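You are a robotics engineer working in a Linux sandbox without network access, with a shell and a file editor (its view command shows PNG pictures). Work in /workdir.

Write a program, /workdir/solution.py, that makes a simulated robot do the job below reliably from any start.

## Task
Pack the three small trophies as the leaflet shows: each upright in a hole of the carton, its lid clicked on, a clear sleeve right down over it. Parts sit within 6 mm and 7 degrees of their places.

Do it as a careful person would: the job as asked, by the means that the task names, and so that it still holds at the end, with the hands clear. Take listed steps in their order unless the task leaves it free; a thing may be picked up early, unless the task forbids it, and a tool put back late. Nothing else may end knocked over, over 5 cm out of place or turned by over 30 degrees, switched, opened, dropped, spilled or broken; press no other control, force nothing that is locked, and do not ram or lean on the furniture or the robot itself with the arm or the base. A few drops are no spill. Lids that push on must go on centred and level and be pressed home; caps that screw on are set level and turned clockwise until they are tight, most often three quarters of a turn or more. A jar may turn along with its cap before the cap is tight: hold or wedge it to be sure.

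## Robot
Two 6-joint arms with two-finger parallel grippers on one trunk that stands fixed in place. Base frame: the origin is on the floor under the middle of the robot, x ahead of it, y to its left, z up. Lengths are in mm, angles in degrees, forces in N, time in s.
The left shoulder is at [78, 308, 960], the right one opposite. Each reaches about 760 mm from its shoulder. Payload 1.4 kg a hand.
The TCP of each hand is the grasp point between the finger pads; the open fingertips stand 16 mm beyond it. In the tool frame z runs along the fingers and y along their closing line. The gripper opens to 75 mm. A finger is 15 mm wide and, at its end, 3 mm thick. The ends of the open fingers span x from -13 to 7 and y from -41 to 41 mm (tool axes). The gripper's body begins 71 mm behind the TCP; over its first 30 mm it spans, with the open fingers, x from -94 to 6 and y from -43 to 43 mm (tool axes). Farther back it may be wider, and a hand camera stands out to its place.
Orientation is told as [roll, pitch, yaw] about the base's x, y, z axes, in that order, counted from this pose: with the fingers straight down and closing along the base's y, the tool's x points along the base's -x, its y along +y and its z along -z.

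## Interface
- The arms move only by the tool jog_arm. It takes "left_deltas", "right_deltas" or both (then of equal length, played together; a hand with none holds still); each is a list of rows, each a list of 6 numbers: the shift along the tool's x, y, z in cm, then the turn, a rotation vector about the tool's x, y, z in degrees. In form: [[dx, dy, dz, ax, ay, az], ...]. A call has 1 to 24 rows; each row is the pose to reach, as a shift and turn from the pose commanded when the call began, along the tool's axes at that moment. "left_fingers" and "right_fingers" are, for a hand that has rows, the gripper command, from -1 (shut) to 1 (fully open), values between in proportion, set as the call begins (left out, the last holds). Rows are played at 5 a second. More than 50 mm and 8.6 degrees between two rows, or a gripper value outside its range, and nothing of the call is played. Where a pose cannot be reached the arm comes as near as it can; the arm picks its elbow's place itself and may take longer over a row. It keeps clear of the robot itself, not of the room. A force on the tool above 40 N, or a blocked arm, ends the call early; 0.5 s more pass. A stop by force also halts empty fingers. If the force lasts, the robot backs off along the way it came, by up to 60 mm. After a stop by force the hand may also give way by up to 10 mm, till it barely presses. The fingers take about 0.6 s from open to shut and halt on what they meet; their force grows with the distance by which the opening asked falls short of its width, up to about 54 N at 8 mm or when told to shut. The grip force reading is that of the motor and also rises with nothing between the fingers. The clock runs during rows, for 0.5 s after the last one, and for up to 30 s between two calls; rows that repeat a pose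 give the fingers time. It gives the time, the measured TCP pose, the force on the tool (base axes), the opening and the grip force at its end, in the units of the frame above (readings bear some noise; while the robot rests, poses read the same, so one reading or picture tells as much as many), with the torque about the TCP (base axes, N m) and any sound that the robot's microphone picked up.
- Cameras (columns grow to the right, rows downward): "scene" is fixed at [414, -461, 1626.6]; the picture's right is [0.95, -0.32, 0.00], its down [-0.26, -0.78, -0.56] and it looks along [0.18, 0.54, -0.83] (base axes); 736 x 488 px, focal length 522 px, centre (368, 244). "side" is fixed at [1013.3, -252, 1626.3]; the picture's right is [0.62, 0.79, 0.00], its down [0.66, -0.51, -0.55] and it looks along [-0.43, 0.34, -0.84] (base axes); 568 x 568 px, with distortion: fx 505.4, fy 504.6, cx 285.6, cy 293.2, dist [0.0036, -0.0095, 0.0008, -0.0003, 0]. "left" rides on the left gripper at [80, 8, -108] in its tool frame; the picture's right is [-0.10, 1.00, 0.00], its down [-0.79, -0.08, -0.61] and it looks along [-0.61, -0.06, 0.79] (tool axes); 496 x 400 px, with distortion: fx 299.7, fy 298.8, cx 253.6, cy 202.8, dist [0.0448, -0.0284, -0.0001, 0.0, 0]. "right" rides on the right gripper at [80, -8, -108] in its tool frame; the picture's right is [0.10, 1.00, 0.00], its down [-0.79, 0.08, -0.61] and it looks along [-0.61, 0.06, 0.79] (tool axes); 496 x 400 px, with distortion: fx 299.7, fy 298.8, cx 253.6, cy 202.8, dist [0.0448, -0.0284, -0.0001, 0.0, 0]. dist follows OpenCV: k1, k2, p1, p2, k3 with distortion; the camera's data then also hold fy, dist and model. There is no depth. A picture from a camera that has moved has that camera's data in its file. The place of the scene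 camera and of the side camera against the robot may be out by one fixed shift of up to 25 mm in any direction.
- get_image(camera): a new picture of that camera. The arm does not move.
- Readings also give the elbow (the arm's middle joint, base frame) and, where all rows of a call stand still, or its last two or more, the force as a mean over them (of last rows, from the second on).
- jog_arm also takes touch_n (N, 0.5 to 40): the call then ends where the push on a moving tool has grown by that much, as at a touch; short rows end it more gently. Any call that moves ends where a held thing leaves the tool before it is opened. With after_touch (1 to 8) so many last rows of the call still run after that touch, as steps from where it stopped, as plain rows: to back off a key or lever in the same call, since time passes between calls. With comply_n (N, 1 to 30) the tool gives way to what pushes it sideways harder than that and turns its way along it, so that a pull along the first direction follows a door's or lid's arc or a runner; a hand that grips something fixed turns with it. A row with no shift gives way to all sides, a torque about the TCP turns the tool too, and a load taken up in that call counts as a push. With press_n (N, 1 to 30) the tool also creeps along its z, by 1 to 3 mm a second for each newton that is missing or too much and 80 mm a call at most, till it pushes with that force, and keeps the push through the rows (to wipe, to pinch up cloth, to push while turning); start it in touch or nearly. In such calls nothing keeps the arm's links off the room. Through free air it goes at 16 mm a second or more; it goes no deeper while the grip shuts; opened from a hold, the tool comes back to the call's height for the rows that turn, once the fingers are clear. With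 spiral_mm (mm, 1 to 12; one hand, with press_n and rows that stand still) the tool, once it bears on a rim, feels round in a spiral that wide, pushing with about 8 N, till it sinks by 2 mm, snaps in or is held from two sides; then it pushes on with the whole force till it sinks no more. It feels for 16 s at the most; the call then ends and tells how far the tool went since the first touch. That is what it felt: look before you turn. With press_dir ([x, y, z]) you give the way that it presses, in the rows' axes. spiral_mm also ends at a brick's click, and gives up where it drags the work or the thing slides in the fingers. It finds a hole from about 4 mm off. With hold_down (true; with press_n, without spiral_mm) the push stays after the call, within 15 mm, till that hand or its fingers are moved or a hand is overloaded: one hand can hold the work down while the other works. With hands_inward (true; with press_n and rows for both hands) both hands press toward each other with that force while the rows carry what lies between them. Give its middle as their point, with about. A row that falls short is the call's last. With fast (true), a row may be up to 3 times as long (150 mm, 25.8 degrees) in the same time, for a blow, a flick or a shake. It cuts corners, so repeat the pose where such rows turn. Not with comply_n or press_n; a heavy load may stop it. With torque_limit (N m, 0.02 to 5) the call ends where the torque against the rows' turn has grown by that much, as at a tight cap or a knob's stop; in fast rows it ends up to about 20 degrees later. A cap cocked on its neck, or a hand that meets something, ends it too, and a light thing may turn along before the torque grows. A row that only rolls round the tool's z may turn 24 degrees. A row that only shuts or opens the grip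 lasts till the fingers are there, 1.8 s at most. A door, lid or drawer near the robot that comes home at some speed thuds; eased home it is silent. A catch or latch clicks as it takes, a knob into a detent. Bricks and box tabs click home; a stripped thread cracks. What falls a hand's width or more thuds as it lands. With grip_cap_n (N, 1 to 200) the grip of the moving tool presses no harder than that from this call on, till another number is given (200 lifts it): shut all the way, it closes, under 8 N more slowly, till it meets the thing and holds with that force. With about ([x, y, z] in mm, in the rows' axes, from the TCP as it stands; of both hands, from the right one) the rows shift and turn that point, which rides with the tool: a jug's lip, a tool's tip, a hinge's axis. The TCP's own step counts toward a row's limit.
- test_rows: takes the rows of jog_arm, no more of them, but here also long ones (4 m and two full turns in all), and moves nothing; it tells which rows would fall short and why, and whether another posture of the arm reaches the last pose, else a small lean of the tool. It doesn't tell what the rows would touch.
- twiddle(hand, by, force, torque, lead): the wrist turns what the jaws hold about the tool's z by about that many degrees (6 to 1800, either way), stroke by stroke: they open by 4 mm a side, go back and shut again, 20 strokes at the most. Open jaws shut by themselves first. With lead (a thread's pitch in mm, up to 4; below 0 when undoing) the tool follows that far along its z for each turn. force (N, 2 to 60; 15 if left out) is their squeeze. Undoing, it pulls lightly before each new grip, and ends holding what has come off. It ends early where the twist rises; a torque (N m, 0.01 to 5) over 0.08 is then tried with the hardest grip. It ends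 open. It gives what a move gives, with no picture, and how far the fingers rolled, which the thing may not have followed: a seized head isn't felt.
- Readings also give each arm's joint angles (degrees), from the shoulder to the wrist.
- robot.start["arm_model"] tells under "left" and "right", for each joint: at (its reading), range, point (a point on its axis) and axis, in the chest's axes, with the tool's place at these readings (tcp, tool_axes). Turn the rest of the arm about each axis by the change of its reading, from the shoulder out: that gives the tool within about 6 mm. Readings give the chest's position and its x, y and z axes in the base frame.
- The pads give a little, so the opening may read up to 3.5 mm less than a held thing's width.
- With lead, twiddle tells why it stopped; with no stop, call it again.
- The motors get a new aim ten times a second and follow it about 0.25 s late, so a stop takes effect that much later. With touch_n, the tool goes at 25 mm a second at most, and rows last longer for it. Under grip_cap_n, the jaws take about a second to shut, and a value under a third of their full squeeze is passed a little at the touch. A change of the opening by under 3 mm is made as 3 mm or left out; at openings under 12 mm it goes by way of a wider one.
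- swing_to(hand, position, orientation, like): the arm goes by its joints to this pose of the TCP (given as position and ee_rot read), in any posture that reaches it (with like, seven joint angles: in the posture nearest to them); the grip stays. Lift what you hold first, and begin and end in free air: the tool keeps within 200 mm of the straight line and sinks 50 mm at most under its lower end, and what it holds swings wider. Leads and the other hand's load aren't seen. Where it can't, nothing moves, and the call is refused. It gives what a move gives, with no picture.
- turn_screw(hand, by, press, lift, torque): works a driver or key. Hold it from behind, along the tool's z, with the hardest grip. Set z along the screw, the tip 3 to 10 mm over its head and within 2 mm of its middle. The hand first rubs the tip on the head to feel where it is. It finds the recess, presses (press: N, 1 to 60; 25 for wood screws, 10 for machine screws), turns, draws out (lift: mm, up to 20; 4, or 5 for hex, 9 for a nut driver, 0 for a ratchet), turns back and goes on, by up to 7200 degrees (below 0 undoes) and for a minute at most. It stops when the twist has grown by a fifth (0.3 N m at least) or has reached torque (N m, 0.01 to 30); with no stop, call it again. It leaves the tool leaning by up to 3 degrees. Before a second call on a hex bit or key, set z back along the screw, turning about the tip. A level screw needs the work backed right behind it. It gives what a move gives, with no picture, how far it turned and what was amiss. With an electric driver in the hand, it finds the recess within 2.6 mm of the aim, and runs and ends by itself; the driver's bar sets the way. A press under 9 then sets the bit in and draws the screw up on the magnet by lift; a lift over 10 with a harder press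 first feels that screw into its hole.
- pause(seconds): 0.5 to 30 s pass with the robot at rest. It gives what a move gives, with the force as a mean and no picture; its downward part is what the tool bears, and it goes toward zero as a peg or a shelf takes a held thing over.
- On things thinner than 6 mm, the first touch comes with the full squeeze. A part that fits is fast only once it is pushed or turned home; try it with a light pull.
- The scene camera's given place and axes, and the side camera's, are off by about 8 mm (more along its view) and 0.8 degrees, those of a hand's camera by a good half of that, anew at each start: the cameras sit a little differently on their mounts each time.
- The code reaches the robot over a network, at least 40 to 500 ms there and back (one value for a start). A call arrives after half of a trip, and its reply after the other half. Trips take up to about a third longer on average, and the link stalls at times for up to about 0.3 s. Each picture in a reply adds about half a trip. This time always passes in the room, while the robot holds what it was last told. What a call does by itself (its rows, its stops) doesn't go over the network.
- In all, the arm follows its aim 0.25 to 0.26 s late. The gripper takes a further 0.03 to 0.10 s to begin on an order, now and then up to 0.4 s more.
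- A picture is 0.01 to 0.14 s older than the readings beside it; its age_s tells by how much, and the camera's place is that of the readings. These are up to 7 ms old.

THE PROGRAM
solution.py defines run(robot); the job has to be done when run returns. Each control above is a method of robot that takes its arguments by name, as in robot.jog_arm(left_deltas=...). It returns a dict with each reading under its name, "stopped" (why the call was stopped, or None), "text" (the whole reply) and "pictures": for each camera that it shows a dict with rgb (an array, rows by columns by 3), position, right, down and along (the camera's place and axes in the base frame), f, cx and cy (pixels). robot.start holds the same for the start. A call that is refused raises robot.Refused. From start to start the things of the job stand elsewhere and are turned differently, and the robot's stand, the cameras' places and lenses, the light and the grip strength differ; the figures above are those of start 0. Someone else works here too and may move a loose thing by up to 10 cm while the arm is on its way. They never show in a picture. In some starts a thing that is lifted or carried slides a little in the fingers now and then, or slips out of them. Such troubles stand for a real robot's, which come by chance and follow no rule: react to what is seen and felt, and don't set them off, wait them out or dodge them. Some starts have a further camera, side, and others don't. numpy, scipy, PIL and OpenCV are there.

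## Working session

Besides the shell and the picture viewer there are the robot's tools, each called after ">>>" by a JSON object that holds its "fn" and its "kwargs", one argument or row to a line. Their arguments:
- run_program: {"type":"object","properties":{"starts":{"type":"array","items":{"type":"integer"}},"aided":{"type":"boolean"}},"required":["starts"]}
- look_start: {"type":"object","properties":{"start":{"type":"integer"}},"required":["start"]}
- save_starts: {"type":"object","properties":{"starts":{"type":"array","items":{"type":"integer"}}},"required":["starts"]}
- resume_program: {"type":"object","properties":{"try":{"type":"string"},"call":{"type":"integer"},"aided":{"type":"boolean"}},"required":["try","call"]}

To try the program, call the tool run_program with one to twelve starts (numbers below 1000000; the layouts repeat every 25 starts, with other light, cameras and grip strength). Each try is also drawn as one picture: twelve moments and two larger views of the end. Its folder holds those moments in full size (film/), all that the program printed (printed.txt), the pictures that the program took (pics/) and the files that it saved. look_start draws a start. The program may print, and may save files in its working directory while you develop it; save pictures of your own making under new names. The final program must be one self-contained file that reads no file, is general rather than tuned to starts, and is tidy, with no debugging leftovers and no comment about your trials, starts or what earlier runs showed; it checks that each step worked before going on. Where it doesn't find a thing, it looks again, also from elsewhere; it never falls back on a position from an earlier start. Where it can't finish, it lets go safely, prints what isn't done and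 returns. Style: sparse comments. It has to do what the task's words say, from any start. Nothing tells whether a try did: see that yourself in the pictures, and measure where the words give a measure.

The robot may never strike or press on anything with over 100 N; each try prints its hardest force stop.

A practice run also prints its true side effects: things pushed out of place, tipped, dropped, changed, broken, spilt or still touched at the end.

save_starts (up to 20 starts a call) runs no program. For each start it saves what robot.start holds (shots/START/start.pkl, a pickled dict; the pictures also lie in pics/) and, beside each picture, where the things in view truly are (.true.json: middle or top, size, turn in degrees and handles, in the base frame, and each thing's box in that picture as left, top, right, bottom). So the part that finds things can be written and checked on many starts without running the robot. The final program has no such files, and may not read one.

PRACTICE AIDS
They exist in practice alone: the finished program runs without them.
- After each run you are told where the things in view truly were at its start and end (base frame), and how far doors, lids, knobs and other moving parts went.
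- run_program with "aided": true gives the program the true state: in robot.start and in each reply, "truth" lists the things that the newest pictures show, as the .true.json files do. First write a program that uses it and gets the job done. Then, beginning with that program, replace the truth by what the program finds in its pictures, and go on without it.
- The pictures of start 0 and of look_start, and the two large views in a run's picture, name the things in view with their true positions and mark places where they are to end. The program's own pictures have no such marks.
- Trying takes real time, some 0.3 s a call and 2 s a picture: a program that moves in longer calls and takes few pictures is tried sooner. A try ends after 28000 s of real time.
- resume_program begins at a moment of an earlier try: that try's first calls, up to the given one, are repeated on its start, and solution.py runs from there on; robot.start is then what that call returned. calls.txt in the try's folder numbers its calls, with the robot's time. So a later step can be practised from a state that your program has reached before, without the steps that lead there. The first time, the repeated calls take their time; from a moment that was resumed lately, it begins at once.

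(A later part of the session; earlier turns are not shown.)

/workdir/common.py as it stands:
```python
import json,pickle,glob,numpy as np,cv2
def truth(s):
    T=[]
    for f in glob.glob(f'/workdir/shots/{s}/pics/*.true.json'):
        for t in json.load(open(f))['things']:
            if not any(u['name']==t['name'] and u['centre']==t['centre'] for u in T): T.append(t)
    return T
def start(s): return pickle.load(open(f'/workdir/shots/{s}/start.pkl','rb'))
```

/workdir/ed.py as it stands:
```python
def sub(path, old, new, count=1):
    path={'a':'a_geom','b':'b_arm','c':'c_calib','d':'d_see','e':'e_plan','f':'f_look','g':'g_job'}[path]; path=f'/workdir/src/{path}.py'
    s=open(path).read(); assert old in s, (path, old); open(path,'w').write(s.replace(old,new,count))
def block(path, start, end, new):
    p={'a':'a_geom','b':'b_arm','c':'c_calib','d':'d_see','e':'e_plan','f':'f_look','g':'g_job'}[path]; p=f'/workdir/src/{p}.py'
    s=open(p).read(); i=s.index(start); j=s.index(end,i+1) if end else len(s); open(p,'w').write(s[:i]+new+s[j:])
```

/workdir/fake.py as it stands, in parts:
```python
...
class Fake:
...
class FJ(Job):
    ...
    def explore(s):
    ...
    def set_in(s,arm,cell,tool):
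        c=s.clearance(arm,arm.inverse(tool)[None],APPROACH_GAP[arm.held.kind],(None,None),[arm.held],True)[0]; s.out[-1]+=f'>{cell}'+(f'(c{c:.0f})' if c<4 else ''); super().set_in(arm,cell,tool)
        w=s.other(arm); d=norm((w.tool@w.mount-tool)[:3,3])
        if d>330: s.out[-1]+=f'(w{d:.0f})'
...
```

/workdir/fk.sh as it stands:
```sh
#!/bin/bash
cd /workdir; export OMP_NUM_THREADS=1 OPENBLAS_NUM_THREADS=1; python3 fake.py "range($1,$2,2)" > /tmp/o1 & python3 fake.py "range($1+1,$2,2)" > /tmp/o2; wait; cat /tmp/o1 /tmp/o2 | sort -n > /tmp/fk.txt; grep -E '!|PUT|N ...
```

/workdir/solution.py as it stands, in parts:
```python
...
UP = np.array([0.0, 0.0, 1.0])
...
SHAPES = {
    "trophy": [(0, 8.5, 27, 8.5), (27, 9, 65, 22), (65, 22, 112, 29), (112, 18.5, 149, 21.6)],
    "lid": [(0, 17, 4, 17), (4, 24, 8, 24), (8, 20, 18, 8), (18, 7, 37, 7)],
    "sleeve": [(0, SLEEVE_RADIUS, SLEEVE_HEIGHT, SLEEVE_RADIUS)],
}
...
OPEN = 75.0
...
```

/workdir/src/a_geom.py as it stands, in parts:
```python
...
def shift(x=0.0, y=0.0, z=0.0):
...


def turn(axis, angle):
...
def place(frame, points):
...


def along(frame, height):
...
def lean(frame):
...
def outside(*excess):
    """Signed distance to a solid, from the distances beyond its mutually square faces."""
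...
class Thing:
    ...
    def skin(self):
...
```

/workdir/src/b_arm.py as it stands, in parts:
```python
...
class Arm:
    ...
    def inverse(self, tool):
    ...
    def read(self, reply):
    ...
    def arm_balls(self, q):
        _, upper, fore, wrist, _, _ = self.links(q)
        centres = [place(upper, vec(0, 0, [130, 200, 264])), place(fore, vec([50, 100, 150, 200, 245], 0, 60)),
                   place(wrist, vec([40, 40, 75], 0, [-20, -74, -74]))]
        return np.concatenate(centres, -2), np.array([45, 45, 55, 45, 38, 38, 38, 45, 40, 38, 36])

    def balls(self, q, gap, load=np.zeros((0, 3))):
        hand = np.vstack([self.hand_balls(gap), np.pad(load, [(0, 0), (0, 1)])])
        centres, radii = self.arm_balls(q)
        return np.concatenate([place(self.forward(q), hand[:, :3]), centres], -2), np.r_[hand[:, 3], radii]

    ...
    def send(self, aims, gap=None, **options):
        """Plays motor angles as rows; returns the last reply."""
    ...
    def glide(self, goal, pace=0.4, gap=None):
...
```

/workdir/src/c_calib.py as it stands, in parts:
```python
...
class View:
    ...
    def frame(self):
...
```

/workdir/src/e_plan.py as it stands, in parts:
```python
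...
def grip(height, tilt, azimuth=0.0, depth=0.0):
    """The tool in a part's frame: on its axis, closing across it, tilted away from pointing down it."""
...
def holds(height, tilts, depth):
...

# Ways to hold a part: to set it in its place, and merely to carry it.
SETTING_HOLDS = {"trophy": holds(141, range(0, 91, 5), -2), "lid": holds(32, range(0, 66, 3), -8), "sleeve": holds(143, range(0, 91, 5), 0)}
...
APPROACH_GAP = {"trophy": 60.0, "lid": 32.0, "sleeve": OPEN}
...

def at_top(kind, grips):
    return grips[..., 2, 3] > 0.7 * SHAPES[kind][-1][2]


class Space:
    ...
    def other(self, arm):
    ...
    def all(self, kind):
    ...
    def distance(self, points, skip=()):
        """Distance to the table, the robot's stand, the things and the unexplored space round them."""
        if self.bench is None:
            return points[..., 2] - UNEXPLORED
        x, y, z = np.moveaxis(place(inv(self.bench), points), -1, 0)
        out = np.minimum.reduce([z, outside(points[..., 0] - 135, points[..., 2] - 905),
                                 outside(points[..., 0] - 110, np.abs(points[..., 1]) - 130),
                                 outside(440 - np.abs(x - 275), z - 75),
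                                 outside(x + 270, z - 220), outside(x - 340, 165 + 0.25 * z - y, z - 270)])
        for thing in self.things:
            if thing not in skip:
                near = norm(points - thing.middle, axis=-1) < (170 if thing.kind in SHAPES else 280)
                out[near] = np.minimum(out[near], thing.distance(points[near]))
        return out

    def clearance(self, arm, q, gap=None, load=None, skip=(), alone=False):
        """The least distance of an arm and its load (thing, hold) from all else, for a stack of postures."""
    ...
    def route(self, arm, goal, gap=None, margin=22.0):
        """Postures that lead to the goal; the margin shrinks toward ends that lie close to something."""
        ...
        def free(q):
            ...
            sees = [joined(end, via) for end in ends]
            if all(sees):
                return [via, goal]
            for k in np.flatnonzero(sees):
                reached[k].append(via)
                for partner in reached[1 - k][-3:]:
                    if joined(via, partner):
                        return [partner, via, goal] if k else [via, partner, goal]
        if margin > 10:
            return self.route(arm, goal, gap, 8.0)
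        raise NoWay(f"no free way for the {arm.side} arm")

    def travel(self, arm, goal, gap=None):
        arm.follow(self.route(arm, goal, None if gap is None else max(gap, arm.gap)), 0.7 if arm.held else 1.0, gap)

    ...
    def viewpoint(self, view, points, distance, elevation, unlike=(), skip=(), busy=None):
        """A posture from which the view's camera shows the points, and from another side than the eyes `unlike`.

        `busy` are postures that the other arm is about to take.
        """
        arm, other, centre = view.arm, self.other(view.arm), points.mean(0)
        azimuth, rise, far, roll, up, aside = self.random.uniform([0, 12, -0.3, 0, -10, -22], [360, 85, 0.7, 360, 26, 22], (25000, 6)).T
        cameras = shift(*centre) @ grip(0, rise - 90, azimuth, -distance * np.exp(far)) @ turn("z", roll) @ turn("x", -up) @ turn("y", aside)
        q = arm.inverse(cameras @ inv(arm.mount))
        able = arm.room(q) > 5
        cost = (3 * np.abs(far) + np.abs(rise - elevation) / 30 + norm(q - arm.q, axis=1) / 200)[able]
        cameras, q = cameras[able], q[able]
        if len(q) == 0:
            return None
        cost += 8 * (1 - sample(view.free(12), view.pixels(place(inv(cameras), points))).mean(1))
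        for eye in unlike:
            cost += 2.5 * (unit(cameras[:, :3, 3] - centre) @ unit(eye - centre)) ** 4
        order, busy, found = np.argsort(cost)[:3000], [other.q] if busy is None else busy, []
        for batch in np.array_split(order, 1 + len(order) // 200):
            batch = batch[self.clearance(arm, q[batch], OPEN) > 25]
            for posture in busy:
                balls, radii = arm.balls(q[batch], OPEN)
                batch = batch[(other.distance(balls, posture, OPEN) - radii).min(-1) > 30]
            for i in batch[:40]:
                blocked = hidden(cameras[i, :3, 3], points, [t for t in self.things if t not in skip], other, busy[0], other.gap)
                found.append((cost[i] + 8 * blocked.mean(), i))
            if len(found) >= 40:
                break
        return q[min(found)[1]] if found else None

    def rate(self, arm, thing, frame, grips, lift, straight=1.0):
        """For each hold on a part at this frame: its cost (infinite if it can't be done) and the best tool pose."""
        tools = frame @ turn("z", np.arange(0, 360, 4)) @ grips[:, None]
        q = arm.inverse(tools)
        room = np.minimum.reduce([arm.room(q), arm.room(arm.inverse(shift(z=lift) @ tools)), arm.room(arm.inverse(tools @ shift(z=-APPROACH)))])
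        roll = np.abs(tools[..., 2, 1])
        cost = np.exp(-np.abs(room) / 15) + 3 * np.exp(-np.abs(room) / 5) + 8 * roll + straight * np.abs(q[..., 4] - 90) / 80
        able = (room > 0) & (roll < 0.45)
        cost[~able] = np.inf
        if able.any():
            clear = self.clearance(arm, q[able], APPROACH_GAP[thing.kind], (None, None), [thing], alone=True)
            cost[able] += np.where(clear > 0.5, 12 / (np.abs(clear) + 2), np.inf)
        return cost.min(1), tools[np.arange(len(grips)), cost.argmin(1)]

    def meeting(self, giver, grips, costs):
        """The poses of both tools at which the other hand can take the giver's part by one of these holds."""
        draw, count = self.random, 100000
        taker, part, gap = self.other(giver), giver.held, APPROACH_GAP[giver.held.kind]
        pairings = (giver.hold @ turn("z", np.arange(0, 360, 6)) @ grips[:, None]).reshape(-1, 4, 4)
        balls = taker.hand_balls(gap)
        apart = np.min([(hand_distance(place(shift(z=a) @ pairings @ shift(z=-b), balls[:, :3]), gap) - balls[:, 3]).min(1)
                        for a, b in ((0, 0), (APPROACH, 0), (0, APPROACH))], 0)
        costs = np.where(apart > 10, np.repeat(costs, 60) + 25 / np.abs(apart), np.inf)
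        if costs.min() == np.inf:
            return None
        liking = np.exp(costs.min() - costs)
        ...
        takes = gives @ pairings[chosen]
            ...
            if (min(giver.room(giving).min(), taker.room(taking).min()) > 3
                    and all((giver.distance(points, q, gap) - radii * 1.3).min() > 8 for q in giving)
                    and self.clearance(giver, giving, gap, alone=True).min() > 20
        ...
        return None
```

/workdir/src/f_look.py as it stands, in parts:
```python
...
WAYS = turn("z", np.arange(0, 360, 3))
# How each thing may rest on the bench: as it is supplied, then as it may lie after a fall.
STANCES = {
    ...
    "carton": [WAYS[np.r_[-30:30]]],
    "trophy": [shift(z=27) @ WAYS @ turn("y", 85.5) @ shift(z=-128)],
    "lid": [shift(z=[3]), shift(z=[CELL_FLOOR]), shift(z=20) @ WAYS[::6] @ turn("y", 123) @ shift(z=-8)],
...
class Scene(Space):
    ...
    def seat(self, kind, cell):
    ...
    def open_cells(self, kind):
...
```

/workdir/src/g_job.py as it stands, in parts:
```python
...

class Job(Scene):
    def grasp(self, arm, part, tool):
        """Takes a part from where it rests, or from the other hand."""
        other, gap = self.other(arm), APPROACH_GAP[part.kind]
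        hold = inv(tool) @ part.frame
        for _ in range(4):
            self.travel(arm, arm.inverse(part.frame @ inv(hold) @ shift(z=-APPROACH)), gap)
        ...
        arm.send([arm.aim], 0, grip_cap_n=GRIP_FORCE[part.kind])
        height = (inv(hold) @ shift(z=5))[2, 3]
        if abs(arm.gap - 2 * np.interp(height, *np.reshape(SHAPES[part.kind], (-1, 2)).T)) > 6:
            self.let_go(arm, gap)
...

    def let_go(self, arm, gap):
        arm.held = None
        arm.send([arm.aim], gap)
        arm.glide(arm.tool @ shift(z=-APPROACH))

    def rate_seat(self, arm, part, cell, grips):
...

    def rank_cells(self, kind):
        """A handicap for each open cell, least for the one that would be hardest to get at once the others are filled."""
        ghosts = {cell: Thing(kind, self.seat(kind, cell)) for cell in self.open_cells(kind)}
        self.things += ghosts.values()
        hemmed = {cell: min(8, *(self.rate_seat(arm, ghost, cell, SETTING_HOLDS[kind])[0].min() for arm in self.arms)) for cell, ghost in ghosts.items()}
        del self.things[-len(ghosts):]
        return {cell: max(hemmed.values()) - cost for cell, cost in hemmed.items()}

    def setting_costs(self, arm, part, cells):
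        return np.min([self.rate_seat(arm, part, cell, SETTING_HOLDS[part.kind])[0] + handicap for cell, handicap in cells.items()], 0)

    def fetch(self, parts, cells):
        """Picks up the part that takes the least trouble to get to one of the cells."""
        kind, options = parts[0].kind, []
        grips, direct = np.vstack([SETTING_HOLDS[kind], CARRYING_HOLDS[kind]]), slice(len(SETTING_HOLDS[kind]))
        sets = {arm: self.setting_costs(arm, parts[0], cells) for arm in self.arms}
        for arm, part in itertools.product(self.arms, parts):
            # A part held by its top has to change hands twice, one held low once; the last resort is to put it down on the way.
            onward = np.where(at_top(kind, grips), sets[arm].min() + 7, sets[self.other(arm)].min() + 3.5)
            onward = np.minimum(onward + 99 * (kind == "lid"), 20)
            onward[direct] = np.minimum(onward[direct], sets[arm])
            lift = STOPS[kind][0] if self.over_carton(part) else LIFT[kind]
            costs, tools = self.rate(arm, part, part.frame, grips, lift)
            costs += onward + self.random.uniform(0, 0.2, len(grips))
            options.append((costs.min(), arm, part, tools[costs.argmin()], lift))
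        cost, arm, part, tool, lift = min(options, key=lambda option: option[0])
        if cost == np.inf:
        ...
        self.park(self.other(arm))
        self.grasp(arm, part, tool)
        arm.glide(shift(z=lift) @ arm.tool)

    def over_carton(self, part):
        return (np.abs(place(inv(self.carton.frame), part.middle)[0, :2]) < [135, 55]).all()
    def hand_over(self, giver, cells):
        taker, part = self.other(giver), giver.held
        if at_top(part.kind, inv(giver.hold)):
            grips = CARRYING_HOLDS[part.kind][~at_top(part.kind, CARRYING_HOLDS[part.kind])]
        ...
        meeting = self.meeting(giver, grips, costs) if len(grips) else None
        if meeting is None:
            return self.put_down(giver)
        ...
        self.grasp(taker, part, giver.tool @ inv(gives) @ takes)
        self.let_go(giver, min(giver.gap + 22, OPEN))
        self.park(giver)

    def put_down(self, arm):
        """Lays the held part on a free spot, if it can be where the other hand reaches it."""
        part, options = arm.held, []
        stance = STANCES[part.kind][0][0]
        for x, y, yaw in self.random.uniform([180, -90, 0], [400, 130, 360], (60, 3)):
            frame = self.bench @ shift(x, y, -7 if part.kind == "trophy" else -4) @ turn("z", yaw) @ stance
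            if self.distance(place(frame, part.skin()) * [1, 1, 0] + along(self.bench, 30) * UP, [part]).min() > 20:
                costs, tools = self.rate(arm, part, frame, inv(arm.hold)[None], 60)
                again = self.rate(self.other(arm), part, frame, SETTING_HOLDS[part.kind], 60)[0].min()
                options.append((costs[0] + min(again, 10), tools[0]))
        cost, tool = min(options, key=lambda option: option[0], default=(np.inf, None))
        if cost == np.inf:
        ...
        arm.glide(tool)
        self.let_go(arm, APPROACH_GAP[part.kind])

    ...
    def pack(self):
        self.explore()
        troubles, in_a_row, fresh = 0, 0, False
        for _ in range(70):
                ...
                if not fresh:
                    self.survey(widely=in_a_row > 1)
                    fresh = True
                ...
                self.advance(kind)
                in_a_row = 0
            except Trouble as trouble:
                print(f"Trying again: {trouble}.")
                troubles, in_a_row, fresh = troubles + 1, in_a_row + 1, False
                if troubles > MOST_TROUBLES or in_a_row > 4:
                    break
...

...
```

```bash
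cd /workdir && python3 - <<'EOF'
from ed import *
block('e','# Ways to hold','def at_top','''# Ways to hold a part: to set it in its place, and merely to carry it, by its top or low down.
SETTING_HOLDS = {"trophy": holds(141, range(0, 91, 5), -2), "lid": holds(32, range(0, 66, 3), -8), "sleeve": holds(143, range(0, 91, 5), 0)}
TOP_HOLDS = {"trophy": holds(139, range(40, 141, 5), -3), "sleeve": holds(143, range(40, 141, 5), 0)}
LOW_HOLDS = {"trophy": holds(13, range(50, 141, 5), -10), "sleeve": holds(70, range(45, 136, 10), 0)}
APPROACH, UNEXPLORED = 50.0, 925.0


def width(kind, hold):
    return 2 * np.interp(along(hold, 6)[2], *np.reshape(SHAPES[kind], (-1, 2)).T)


def opening(kind, hold):
    return min(width(kind, hold) + 20, OPEN)


''')
block('e','        tools = frame @ turn("z", np.arange(0, 360, 4))','        return cost.min(1)','''        tools = frame @ turn("z", np.arange(0, 360, 4)) @ grips[:, None]
        q = arm.inverse(np.array([tools, shift(z=lift) @ tools, tools @ shift(z=-APPROACH)]))
        room, roll = arm.room(q).min(0), np.abs(tools[..., 2, 1])
        cost = np.exp(-np.abs(room) / 15) + 3 * np.exp(-np.abs(room) / 5) + 8 * roll + straight * np.abs(q[0, ..., 4] - 90) / 80
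        able = (room > 0) & (roll < 0.45)
        cost[~able] = np.inf
        if able.any():
            clear = self.clearance(arm, q[:, able], opening(thing.kind, grips[0]), (None, None), [thing], alone=True).min(0)
            cost[able] += np.where(clear > 0.5, 12 / (np.abs(clear) + 2), np.inf)
''')
sub('e','outside(440 - np.abs(x - 275), z - 75),','outside(440 - np.abs(x - 275), z - 75), outside(425 - x, z - 12),')
sub('e','[360, 85, 0.7, 360, 26, 22], (25000, 6)','[360, 85, 1.1, 360, 26, 22], (40000, 6)')
sub('b','np.array([45, 45, 55, 45, 38, 38, 38, 45, 40, 38, 36])','np.array([45, 45, 55, 45, 38, 38, 38, 45, 40, 38, 36])')
sub('b','''np.r_[hand[:, 3], radii]''','''np.r_[hand[:, 3], radii + 10]''')
block('g','        grips, direct = np.vstack','        cost, arm, part, tool, lift','''        sets = {arm: self.setting_costs(arm, parts[0], cells) for arm in self.arms}
        for arm, part in itertools.product(self.arms, parts):
            lift = STOPS[kind][0] if self.over_carton(part) else LIFT[kind]
            # A part held low has to change hands once, one held by its top twice; the last resort is to put it down on the way.
            for grips, onward in ((SETTING_HOLDS, sets[arm]), (LOW_HOLDS, sets[self.other(arm)].min() + 3.5), (TOP_HOLDS, sets[arm].min() + 7)):
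                if kind in grips:
                    costs, tools = self.rate(arm, part, part.frame, grips[kind], lift)
                    costs += np.minimum(onward, 20) + self.random.uniform(0, 0.2, len(costs))
                    options.append((costs.min(), arm, part, tools[costs.argmin()], lift))
''')
block('g','        if at_top(part.kind, inv(giver.hold)):','        if meeting is None','''        if part.kind not in LOW_HOLDS:
            meeting = None
        elif at_top(part.kind, inv(giver.hold)):
            grips = LOW_HOLDS[part.kind]
            meeting = self.meeting(giver, grips, 2 * np.abs(grips[:, 2, 2] - 0.3) + self.setting_costs(giver, part, cells).min())
        else:
            meeting = self.meeting(giver, SETTING_HOLDS[part.kind], self.setting_costs(taker, part, cells))
''')
sub('g','''        other, gap = self.other(arm), APPROACH_GAP[part.kind]
        hold = inv(tool) @ part.frame
''','''        other, hold = self.other(arm), inv(tool) @ part.frame
        gap = opening(part.kind, inv(hold))
''')
sub('g','''        height = (inv(hold) @ shift(z=5))[2, 3]
        if abs(arm.gap - 2 * np.interp(height, *np.reshape(SHAPES[part.kind], (-1, 2)).T)) > 6:''','''        height = along(inv(hold), 6)[2]
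        if abs(arm.gap - width(part.kind, inv(hold))) > 6:''')
sub('g','''    def let_go(self, arm, gap):
        arm.held = None
        arm.send([arm.aim], gap)''','''    def let_go(self, arm, least_gap=0.0):
        arm.held = None
        arm.send([arm.aim], max(arm.gap + 20, least_gap))''')
sub('g','self.let_go(giver, min(giver.gap + 22, OPEN))','self.let_go(giver)')
sub('g','self.let_go(arm, APPROACH_GAP[part.kind])','self.let_go(arm)',2)
sub('e','(giver.distance(points, q, gap) - radii * 1.3).min() > 8','(giver.distance(points, q, gap) - radii * 1.15).min() > 8')
sub('e','taker, part, gap = self.other(giver), giver.held, APPROACH_GAP[giver.held.kind]','''taker, part = self.other(giver), giver.held
        gap = max(opening(part.kind, hold) for hold in (grips[0], inv(giver.hold)))''')
EOF
sed -i 's/APPROACH_GAP\[arm.held.kind\]/opening(arm.held.kind,inv(arm.hold))/' fake.py; ./fk.sh 0 50; head -12 /tmp/fk.txt
```

```text
0 tL^-55>1 tL_85 tR^50>2 tL_90 tR^60>0 lL^57>2 lR^51>1 lR^54>0 sR^65>1 sR^70>2 sR_55 PUT !no room to put the sleeve down. PUT !no room to put the sleeve down. FAIL too much went wrong 349s 11
22 tL^-55>0(w418) tL_95 tR^50>2 tL_95 tR^50>1 lR^45>2 lR^51>1 !no lid can be reached. !no lid can be reached. FAIL too much went wrong 247s 8
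35 tL_95 tR^55>1 tL_90 tR^30>2 tL^-70 tR_-105 tL^60>0 lR^42>2 lR^48>1 lR^51>0 sR^50>1 sR^45>2 sR_55 PUT sR_45 PUT sR_45 PUT sR_45 PUT sR_45 PUT sR_45 PUT sR_55 PUT sR_55 PUT sR_45 PUT sR_55 PUT sR_55 PUT sR_55 PUT sR_55 PUT sR_55 PUT sR_55 PUT sR_55 PUT sR_55 PUT sR_55 PUT sL^65>0(c3) 678s 24
40 tL^-55>1 tL_85 tR^45>2 tL_85 tR^35>0 lR^27>1 lR^33>2 lL^36 [[ 30. -2. 117. 18. 47. 3.]->[55. 45. 84. 16. 90. 1.] [76.8 -3.27] [76.8 -3.27]] !no free way for the left arm. lL^36 [[-12. -15. 95. 60. 90. -0.]->[55. 45. 84. 16. 90. 1.] [97.85 -3.27] [97.85 -3.27]] !no free way for the left arm. FAIL too much went wrong 238s 17
total 46 doubles 8
0  tL^-55>1 tL_85 tR^50>2 tL_90 tR^60>0 lL^57>2 lR^51>1 lR^54>0 sR^65>1 sR^70>2 sR_55 PUT !no room to put the sleeve down. PUT !no room to put the sleeve down. FAIL too much went wrong 349s 11
1  tL^-65>0(w440) tL_85 tR^55>2 tL^90 tR_105 tL^30>1 lL^33>1 lL^45>2 lL^36>0 sL^50>2 sL^55>1 sL^65>0 410s 15
2  tL^90>2 tL^95 tR_110 tL^30>1 tL^-95 tR_-110 tL^-20>0 lL^42>2 lL^39>1 lL^45>0 sL^50>2 sL^55>1 sL^70>0 436s 14
3  tL^-55>0 tL_85 tR^50>2 tL_85 tR^30>1 lR^30>1 lR^42>0 lL^57>2 sR^40>1 sR^45>2 sR^50>0 374s 16
4  tL^-55>0 tL_85 tR^35>2 tL_80 tR^25>1 lR^33>1 lR^39>0 lL^57>2 sR^45>1 sR^45>2 sR^50>0 379s 17
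5  tL^-55>0 tL_90 tR^70>2 tL_90 tR^65>1 lR^48>1 lL^54>0 lR^48>2 sR^60>1 sR^65>2 sR^75>0(c3) 372s 13
7  tL^-50>1 tL_85 tR^50>2 tL_85 tR^50>0 lR^33>1 lR^30>2 lR^21>0 sR^40>1 sR^45>2 sR^45>0 361s 17
8  tL^-55>0 tL_95 tR^40>2 tL_90 tR^35>1 lR^36>2 lR^48>1 lR^51>0 sR^50>1 sR^55>2 sR^70>0(c3) 378s 12
9  tL^-55>0 tL^90>2 tL_85 tR^30>1 lR^24>2 lR^30>1 lR^39>0 sR^55>0 sR^40>1 sR^45>2 351s 15
10  tL^-55>0 tL_85 tR^35>2 tL_85 tR^20>1 lR^27>2 lR^27>1 lR^36>0 sR^50>0 sR^45>1 sR^30>2 371s 17
12  tL^-55>0 tL_85 tR^25>2 tL_85 tR^20>1 lR^24>2 lR^21>1 lR^30>0 sR^40>1 sR^35>2 sR^45>0 368s 19
13  tL^-55>1 tL_85 tR^20>2 tL_85 tR^50>0 lR^30>1 lR^21>2 lR^21>0 sR^35>1 sR^40>2 sR^40>0 364s 20
```

```bash
cd /workdir && python3 - <<'EOF'
from ed import *
sub('e','"sleeve": holds(143, range(0, 91, 5), 0)}','"sleeve": holds(147, range(0, 91, 5), -6)}')
sub('e','self.route(arm, goal, None if gap is None else max(gap, arm.gap))','self.route(arm, goal, gap)')
EOF
./fk.sh 0 64
```

```text
0 tL^-55>1 tL_85 tR^50>2 tL_90 tR^60>0 lL^57>2 lR^51>1 lR^54>0 sR^65>1 sR^70>2 sR_55 PUT !no room to put the sleeve down. PUT !no room to put the sleeve down. FAIL too much went wrong 350s 11
22 tL^-55>0(w418) tL_95 tR^50>2 tL_95 tR^50>1 lR^45>2 lR^51>1 !no lid can be reached. !no lid can be reached. FAIL too much went wrong 247s 8
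40 tL^-55>1 tL_85 tR^45>2 tL_85 tR^35>0 lR^27>1 lR^33>2 lL^36 [[ 30. -2. 117. 18. 47. 3.]->[55. 45. 84. 16. 90. 1.] [78.13 7.58] [78.13 7.58]] !no free way for the left arm. lL^36 [[-12. -15. 95. 60. 90. -0.]->[55. 45. 84. 16. 90. 1.] [97.85 7.58] [97.85 7.58]] !no free way for the left arm. FAIL too much went wrong 238s 15
48 tL^-55>1 tL^90>2 tL_85 [[ 55. 41. 125. -75. 129. 1.]->[11. 39. 89. 53. 90. 19.] [ 5.46 29.6 ] [ 5.46 29.6 ]] !no free way for the left arm. tL_85 tR^45>0 lR^42>1 lR^51>0 lR^48>2 sR^50>1 sR^55>2 sR^55>0(c3) 362s 17
62 tL^-60>0(w447) tL^90>2 tL_85 tR^85>1 lL^45>2 lL^51>1 lL^51>0 sR^80>2 sR^85>0 !no sleeve can be reached. !no sleeve can be reached. FAIL too much went wrong 339s 15
total 58 doubles 10
```

```bash
cd /workdir && cat > t4.py <<'EOF'
__name__='x'; exec(open('fake.py').read())
def tab(J,th,frame,h,d,lift,tilts):
    print(frame[:3,3].round(),[round(norm((frame-a.base)[:2,3])) for a in J.arms])
    for a in J.arms:
      o=[]
      for tilt in tilts:
        T=frame@grip(h,tilt,np.arange(0,360,3),d); q=a.inverse(np.array([T,shift(z=lift)@T,T@shift(z=-50)])); ok=(a.room(q)>0).all(0)
        if ok.any():
            c=J.clearance(a,q[:,ok],75,(None,None),[th],True); i=c.min(0).argmax(); P,r=a.balls(q[0,ok][i],75); D=J.distance(P,[th])-r; k=D.argmin(); o.append(f'{tilt}:{ok.sum()},{c[:,i].round()} ball {place(inv(T[ok][i]),P[k])[0].round()}')
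      print('    ',a.side,*o)
n=0; rb=Fake(n); J=rb.job=FJ(rb); J.random=np.random.default_rng(n); J.explore(); J.things=[t for t in J.things if t.kind not in PARTS]+[Thing('sleeve',J.seat('sleeve',c)) for c in (1,2)]
tab(J,None,J.seat('sleeve',0),147,-6,178,(30,45,60,75,85))
n=62; rb=Fake(n); J=rb.job=FJ(rb); J.random=np.random.default_rng(n); J.explore(); S=J.all('sleeve'); J.things=[t for t in J.things if t.kind not in PARTS]+[Thing('sleeve',J.seat('sleeve',c)) for c in (0,2)]
for s in S: tab(J,s,s.frame,147,-6,40,(45,60,75,85))
EOF
python3 t4.py | sed 's/  */ /g'
```

```text
[542. 126. 769.] [511, 656]
 left 45:25,[ 20. 103. 59.] ball [ -7. -38. 17.] 60:38,[ 34. 100. 77.] ball [ -7. -38. 17.] 75:37,[ 33. 116. 64.] ball [ -7. -39. 17.] 85:31,[ 27. 108. 25.] ball [ -7. -38. 17.]
 right 75:24,[-3. 10. -5.] ball [ 6. -50. -30.] 85:34,[-3. 2. -4.] ball [ 6. -50. -30.]
[633. -56. 743.] [679, 628]
 left 60:20,[61. 61. 60.] ball [ 157. 45. -537.] 75:32,[59. 60. 55.] ball [ 5. 71. -563.] 85:36,[45. 57. 49.] ball [ 87. 9. -117.]
 right 45:16,[72. 71. 85.] ball [ 259. 5. -447.] 60:33,[86. 88. 87.] ball [ 124. 57. -517.] 75:39,[69. 88. 82.] ball [ 87. -9. -117.] 85:34,[45. 83. 49.] ball [ 87. -9. -117.]
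[709. 13. 743.] [714, 726]
 left 75:23,[49. 53. 51.] ball [ 25. 270. -512.] 85:29,[45. 56. 49.] ball [ 87. 9. -117.]
 right 75:20,[57. 61. 76.] ball [ 39. 39. -592.] 85:26,[45. 63. 49.] ball [ 87. -9. -117.]
[784. 82. 743.] [760, 824]
 left 85:13,[-16. 20. 2.] ball [ -45. -30. -234.]
 right
```

```bash
cd /workdir && python3 - <<'EOF'
from ed import *
block('e','TOP_HOLDS =','APPROACH, UN','''TOP_HOLDS = {"trophy": holds(141, range(40, 116, 5), -3)}
LOW_HOLDS = {"trophy": holds(13, range(70, 141, 5), -10)}
''')
sub('e','''(None, None), [thing], alone=True).min(0)
''','''(None, None), [thing], alone=True)
            clear = (clear.T / [1, 2, 2]).min(1)
''')
sub('e','''        if margin > 10:
            return self.route(arm, goal, gap, 8.0)''','''        if margin > 4:
            return self.route(arm, goal, gap, 0.4 * margin)''')
block('g','    def rank_cells(','    def setting_costs(','''    def rank_cells(self, kind):
        """A handicap for each open cell: how much harder the others get once it is filled."""
        ghosts = {cell: Thing(kind, self.seat(kind, cell)) for cell in self.open_cells(kind)}

        def effort(cell):
            return np.mean([min(8, self.rate_seat(arm, ghosts[cell], cell, SETTING_HOLDS[kind])[0].min()) for arm in self.arms])

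        now, harm = {cell: effort(cell) for cell in ghosts}, {}
        for cell, ghost in ghosts.items():
            self.things.append(ghost)
            harm[cell] = sum(effort(later) - now[later] for later in ghosts if later != cell)
            self.things.pop()
        return harm

''')
sub('g','''                    costs += np.minimum(onward, 20) + self.random.uniform(0, 0.2, len(costs))''','''                    costs += np.minimum(onward, 20) - urgency + self.in_a_row * (self.random.random(len(costs)) + self.random.random())''')
sub('g','''            # A part held low has''','''            # A part at the end of the reach goes first, while the way to it is free.
            urgency = max(min(norm((part.frame - a.base)[:2, 3]) for a in self.arms) - 720, 0) / 4
            # A part held low has''')
block('g','        part, options = arm.held, []','        cost, tool = min(','''        part, options = arm.held, []
        for spot in [*self.vacated, *place(self.bench, self.random.uniform([180, -90, 0], [400, 130, 0], (60, 3)))]:
            frame = shift(*spot) @ turn("z", self.random.uniform(0, 360)) @ (LYING_TROPHY if part.kind == "trophy" else np.eye(4))
            if self.distance(place(frame, part.skin()) * [1, 1, 0] + along(self.bench, 32) * UP, [part]).min() > 15:
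                costs, tools = self.rate(arm, part, frame, inv(arm.hold)[None], 60)
                again = self.rate(self.other(arm), part, frame, SETTING_HOLDS[part.kind], 60)[0].min()
                options.append((costs[0] + min(again, 10), tools[0]))
''')
sub('g','''        self.grasp(arm, part, tool)
        arm.glide(shift(z=lift) @ arm.tool)''','''        self.grasp(arm, part, tool)
        if lean(part.frame) < 5 and not self.over_carton(part):
            self.vacated.append(part.frame[:3, 3])
        arm.glide(shift(z=lift) @ arm.tool)''')
sub('g','''class Job(Scene):
''','''class Job(Scene):
    def __init__(self, robot):
        super().__init__(robot)
        self.vacated, self.in_a_row = [], 0

''')
s=open('src/g_job.py').read()
s=s.replace("troubles, in_a_row, fresh = 0, 0, False","troubles, fresh = 0, False").replace("widely=in_a_row","widely=self.in_a_row").replace("                in_a_row = 0","                self.in_a_row = 0").replace("troubles, in_a_row, fresh = troubles + 1, in_a_row + 1","troubles, self.in_a_row, fresh = troubles + 1, self.in_a_row + 1").replace("or in_a_row > 4","or self.in_a_row > 4")
open('src/g_job.py','w').write(s)
sub('f','''# How each thing''','''LYING_TROPHY = shift(z=20) @ turn("y", 85.5) @ shift(z=-128)
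# How each thing''')
sub('f','[shift(z=27) @ WAYS @ turn("y", 85.5) @ shift(z=-128)]','[shift(z=6) @ WAYS @ LYING_TROPHY]')
EOF
./fk.sh 0 50
```

```text
14 tL^-55>0 tL_100 tR^35>2 !no trophy can be reached. !no trophy can be reached. FAIL too much went wrong 129s 4
22 tL^-55>0 tL_95 tR^55>2 tL_95 tR^60>1 lR^51>2 lR^51>1 !no lid can be reached. !no lid can be reached. FAIL too much went wrong 245s 8
31 tL^-55>0 tL_100 tR^65>2 !no trophy can be reached. !no trophy can be reached. FAIL too much went wrong 130s 5
total 46 doubles 7
```

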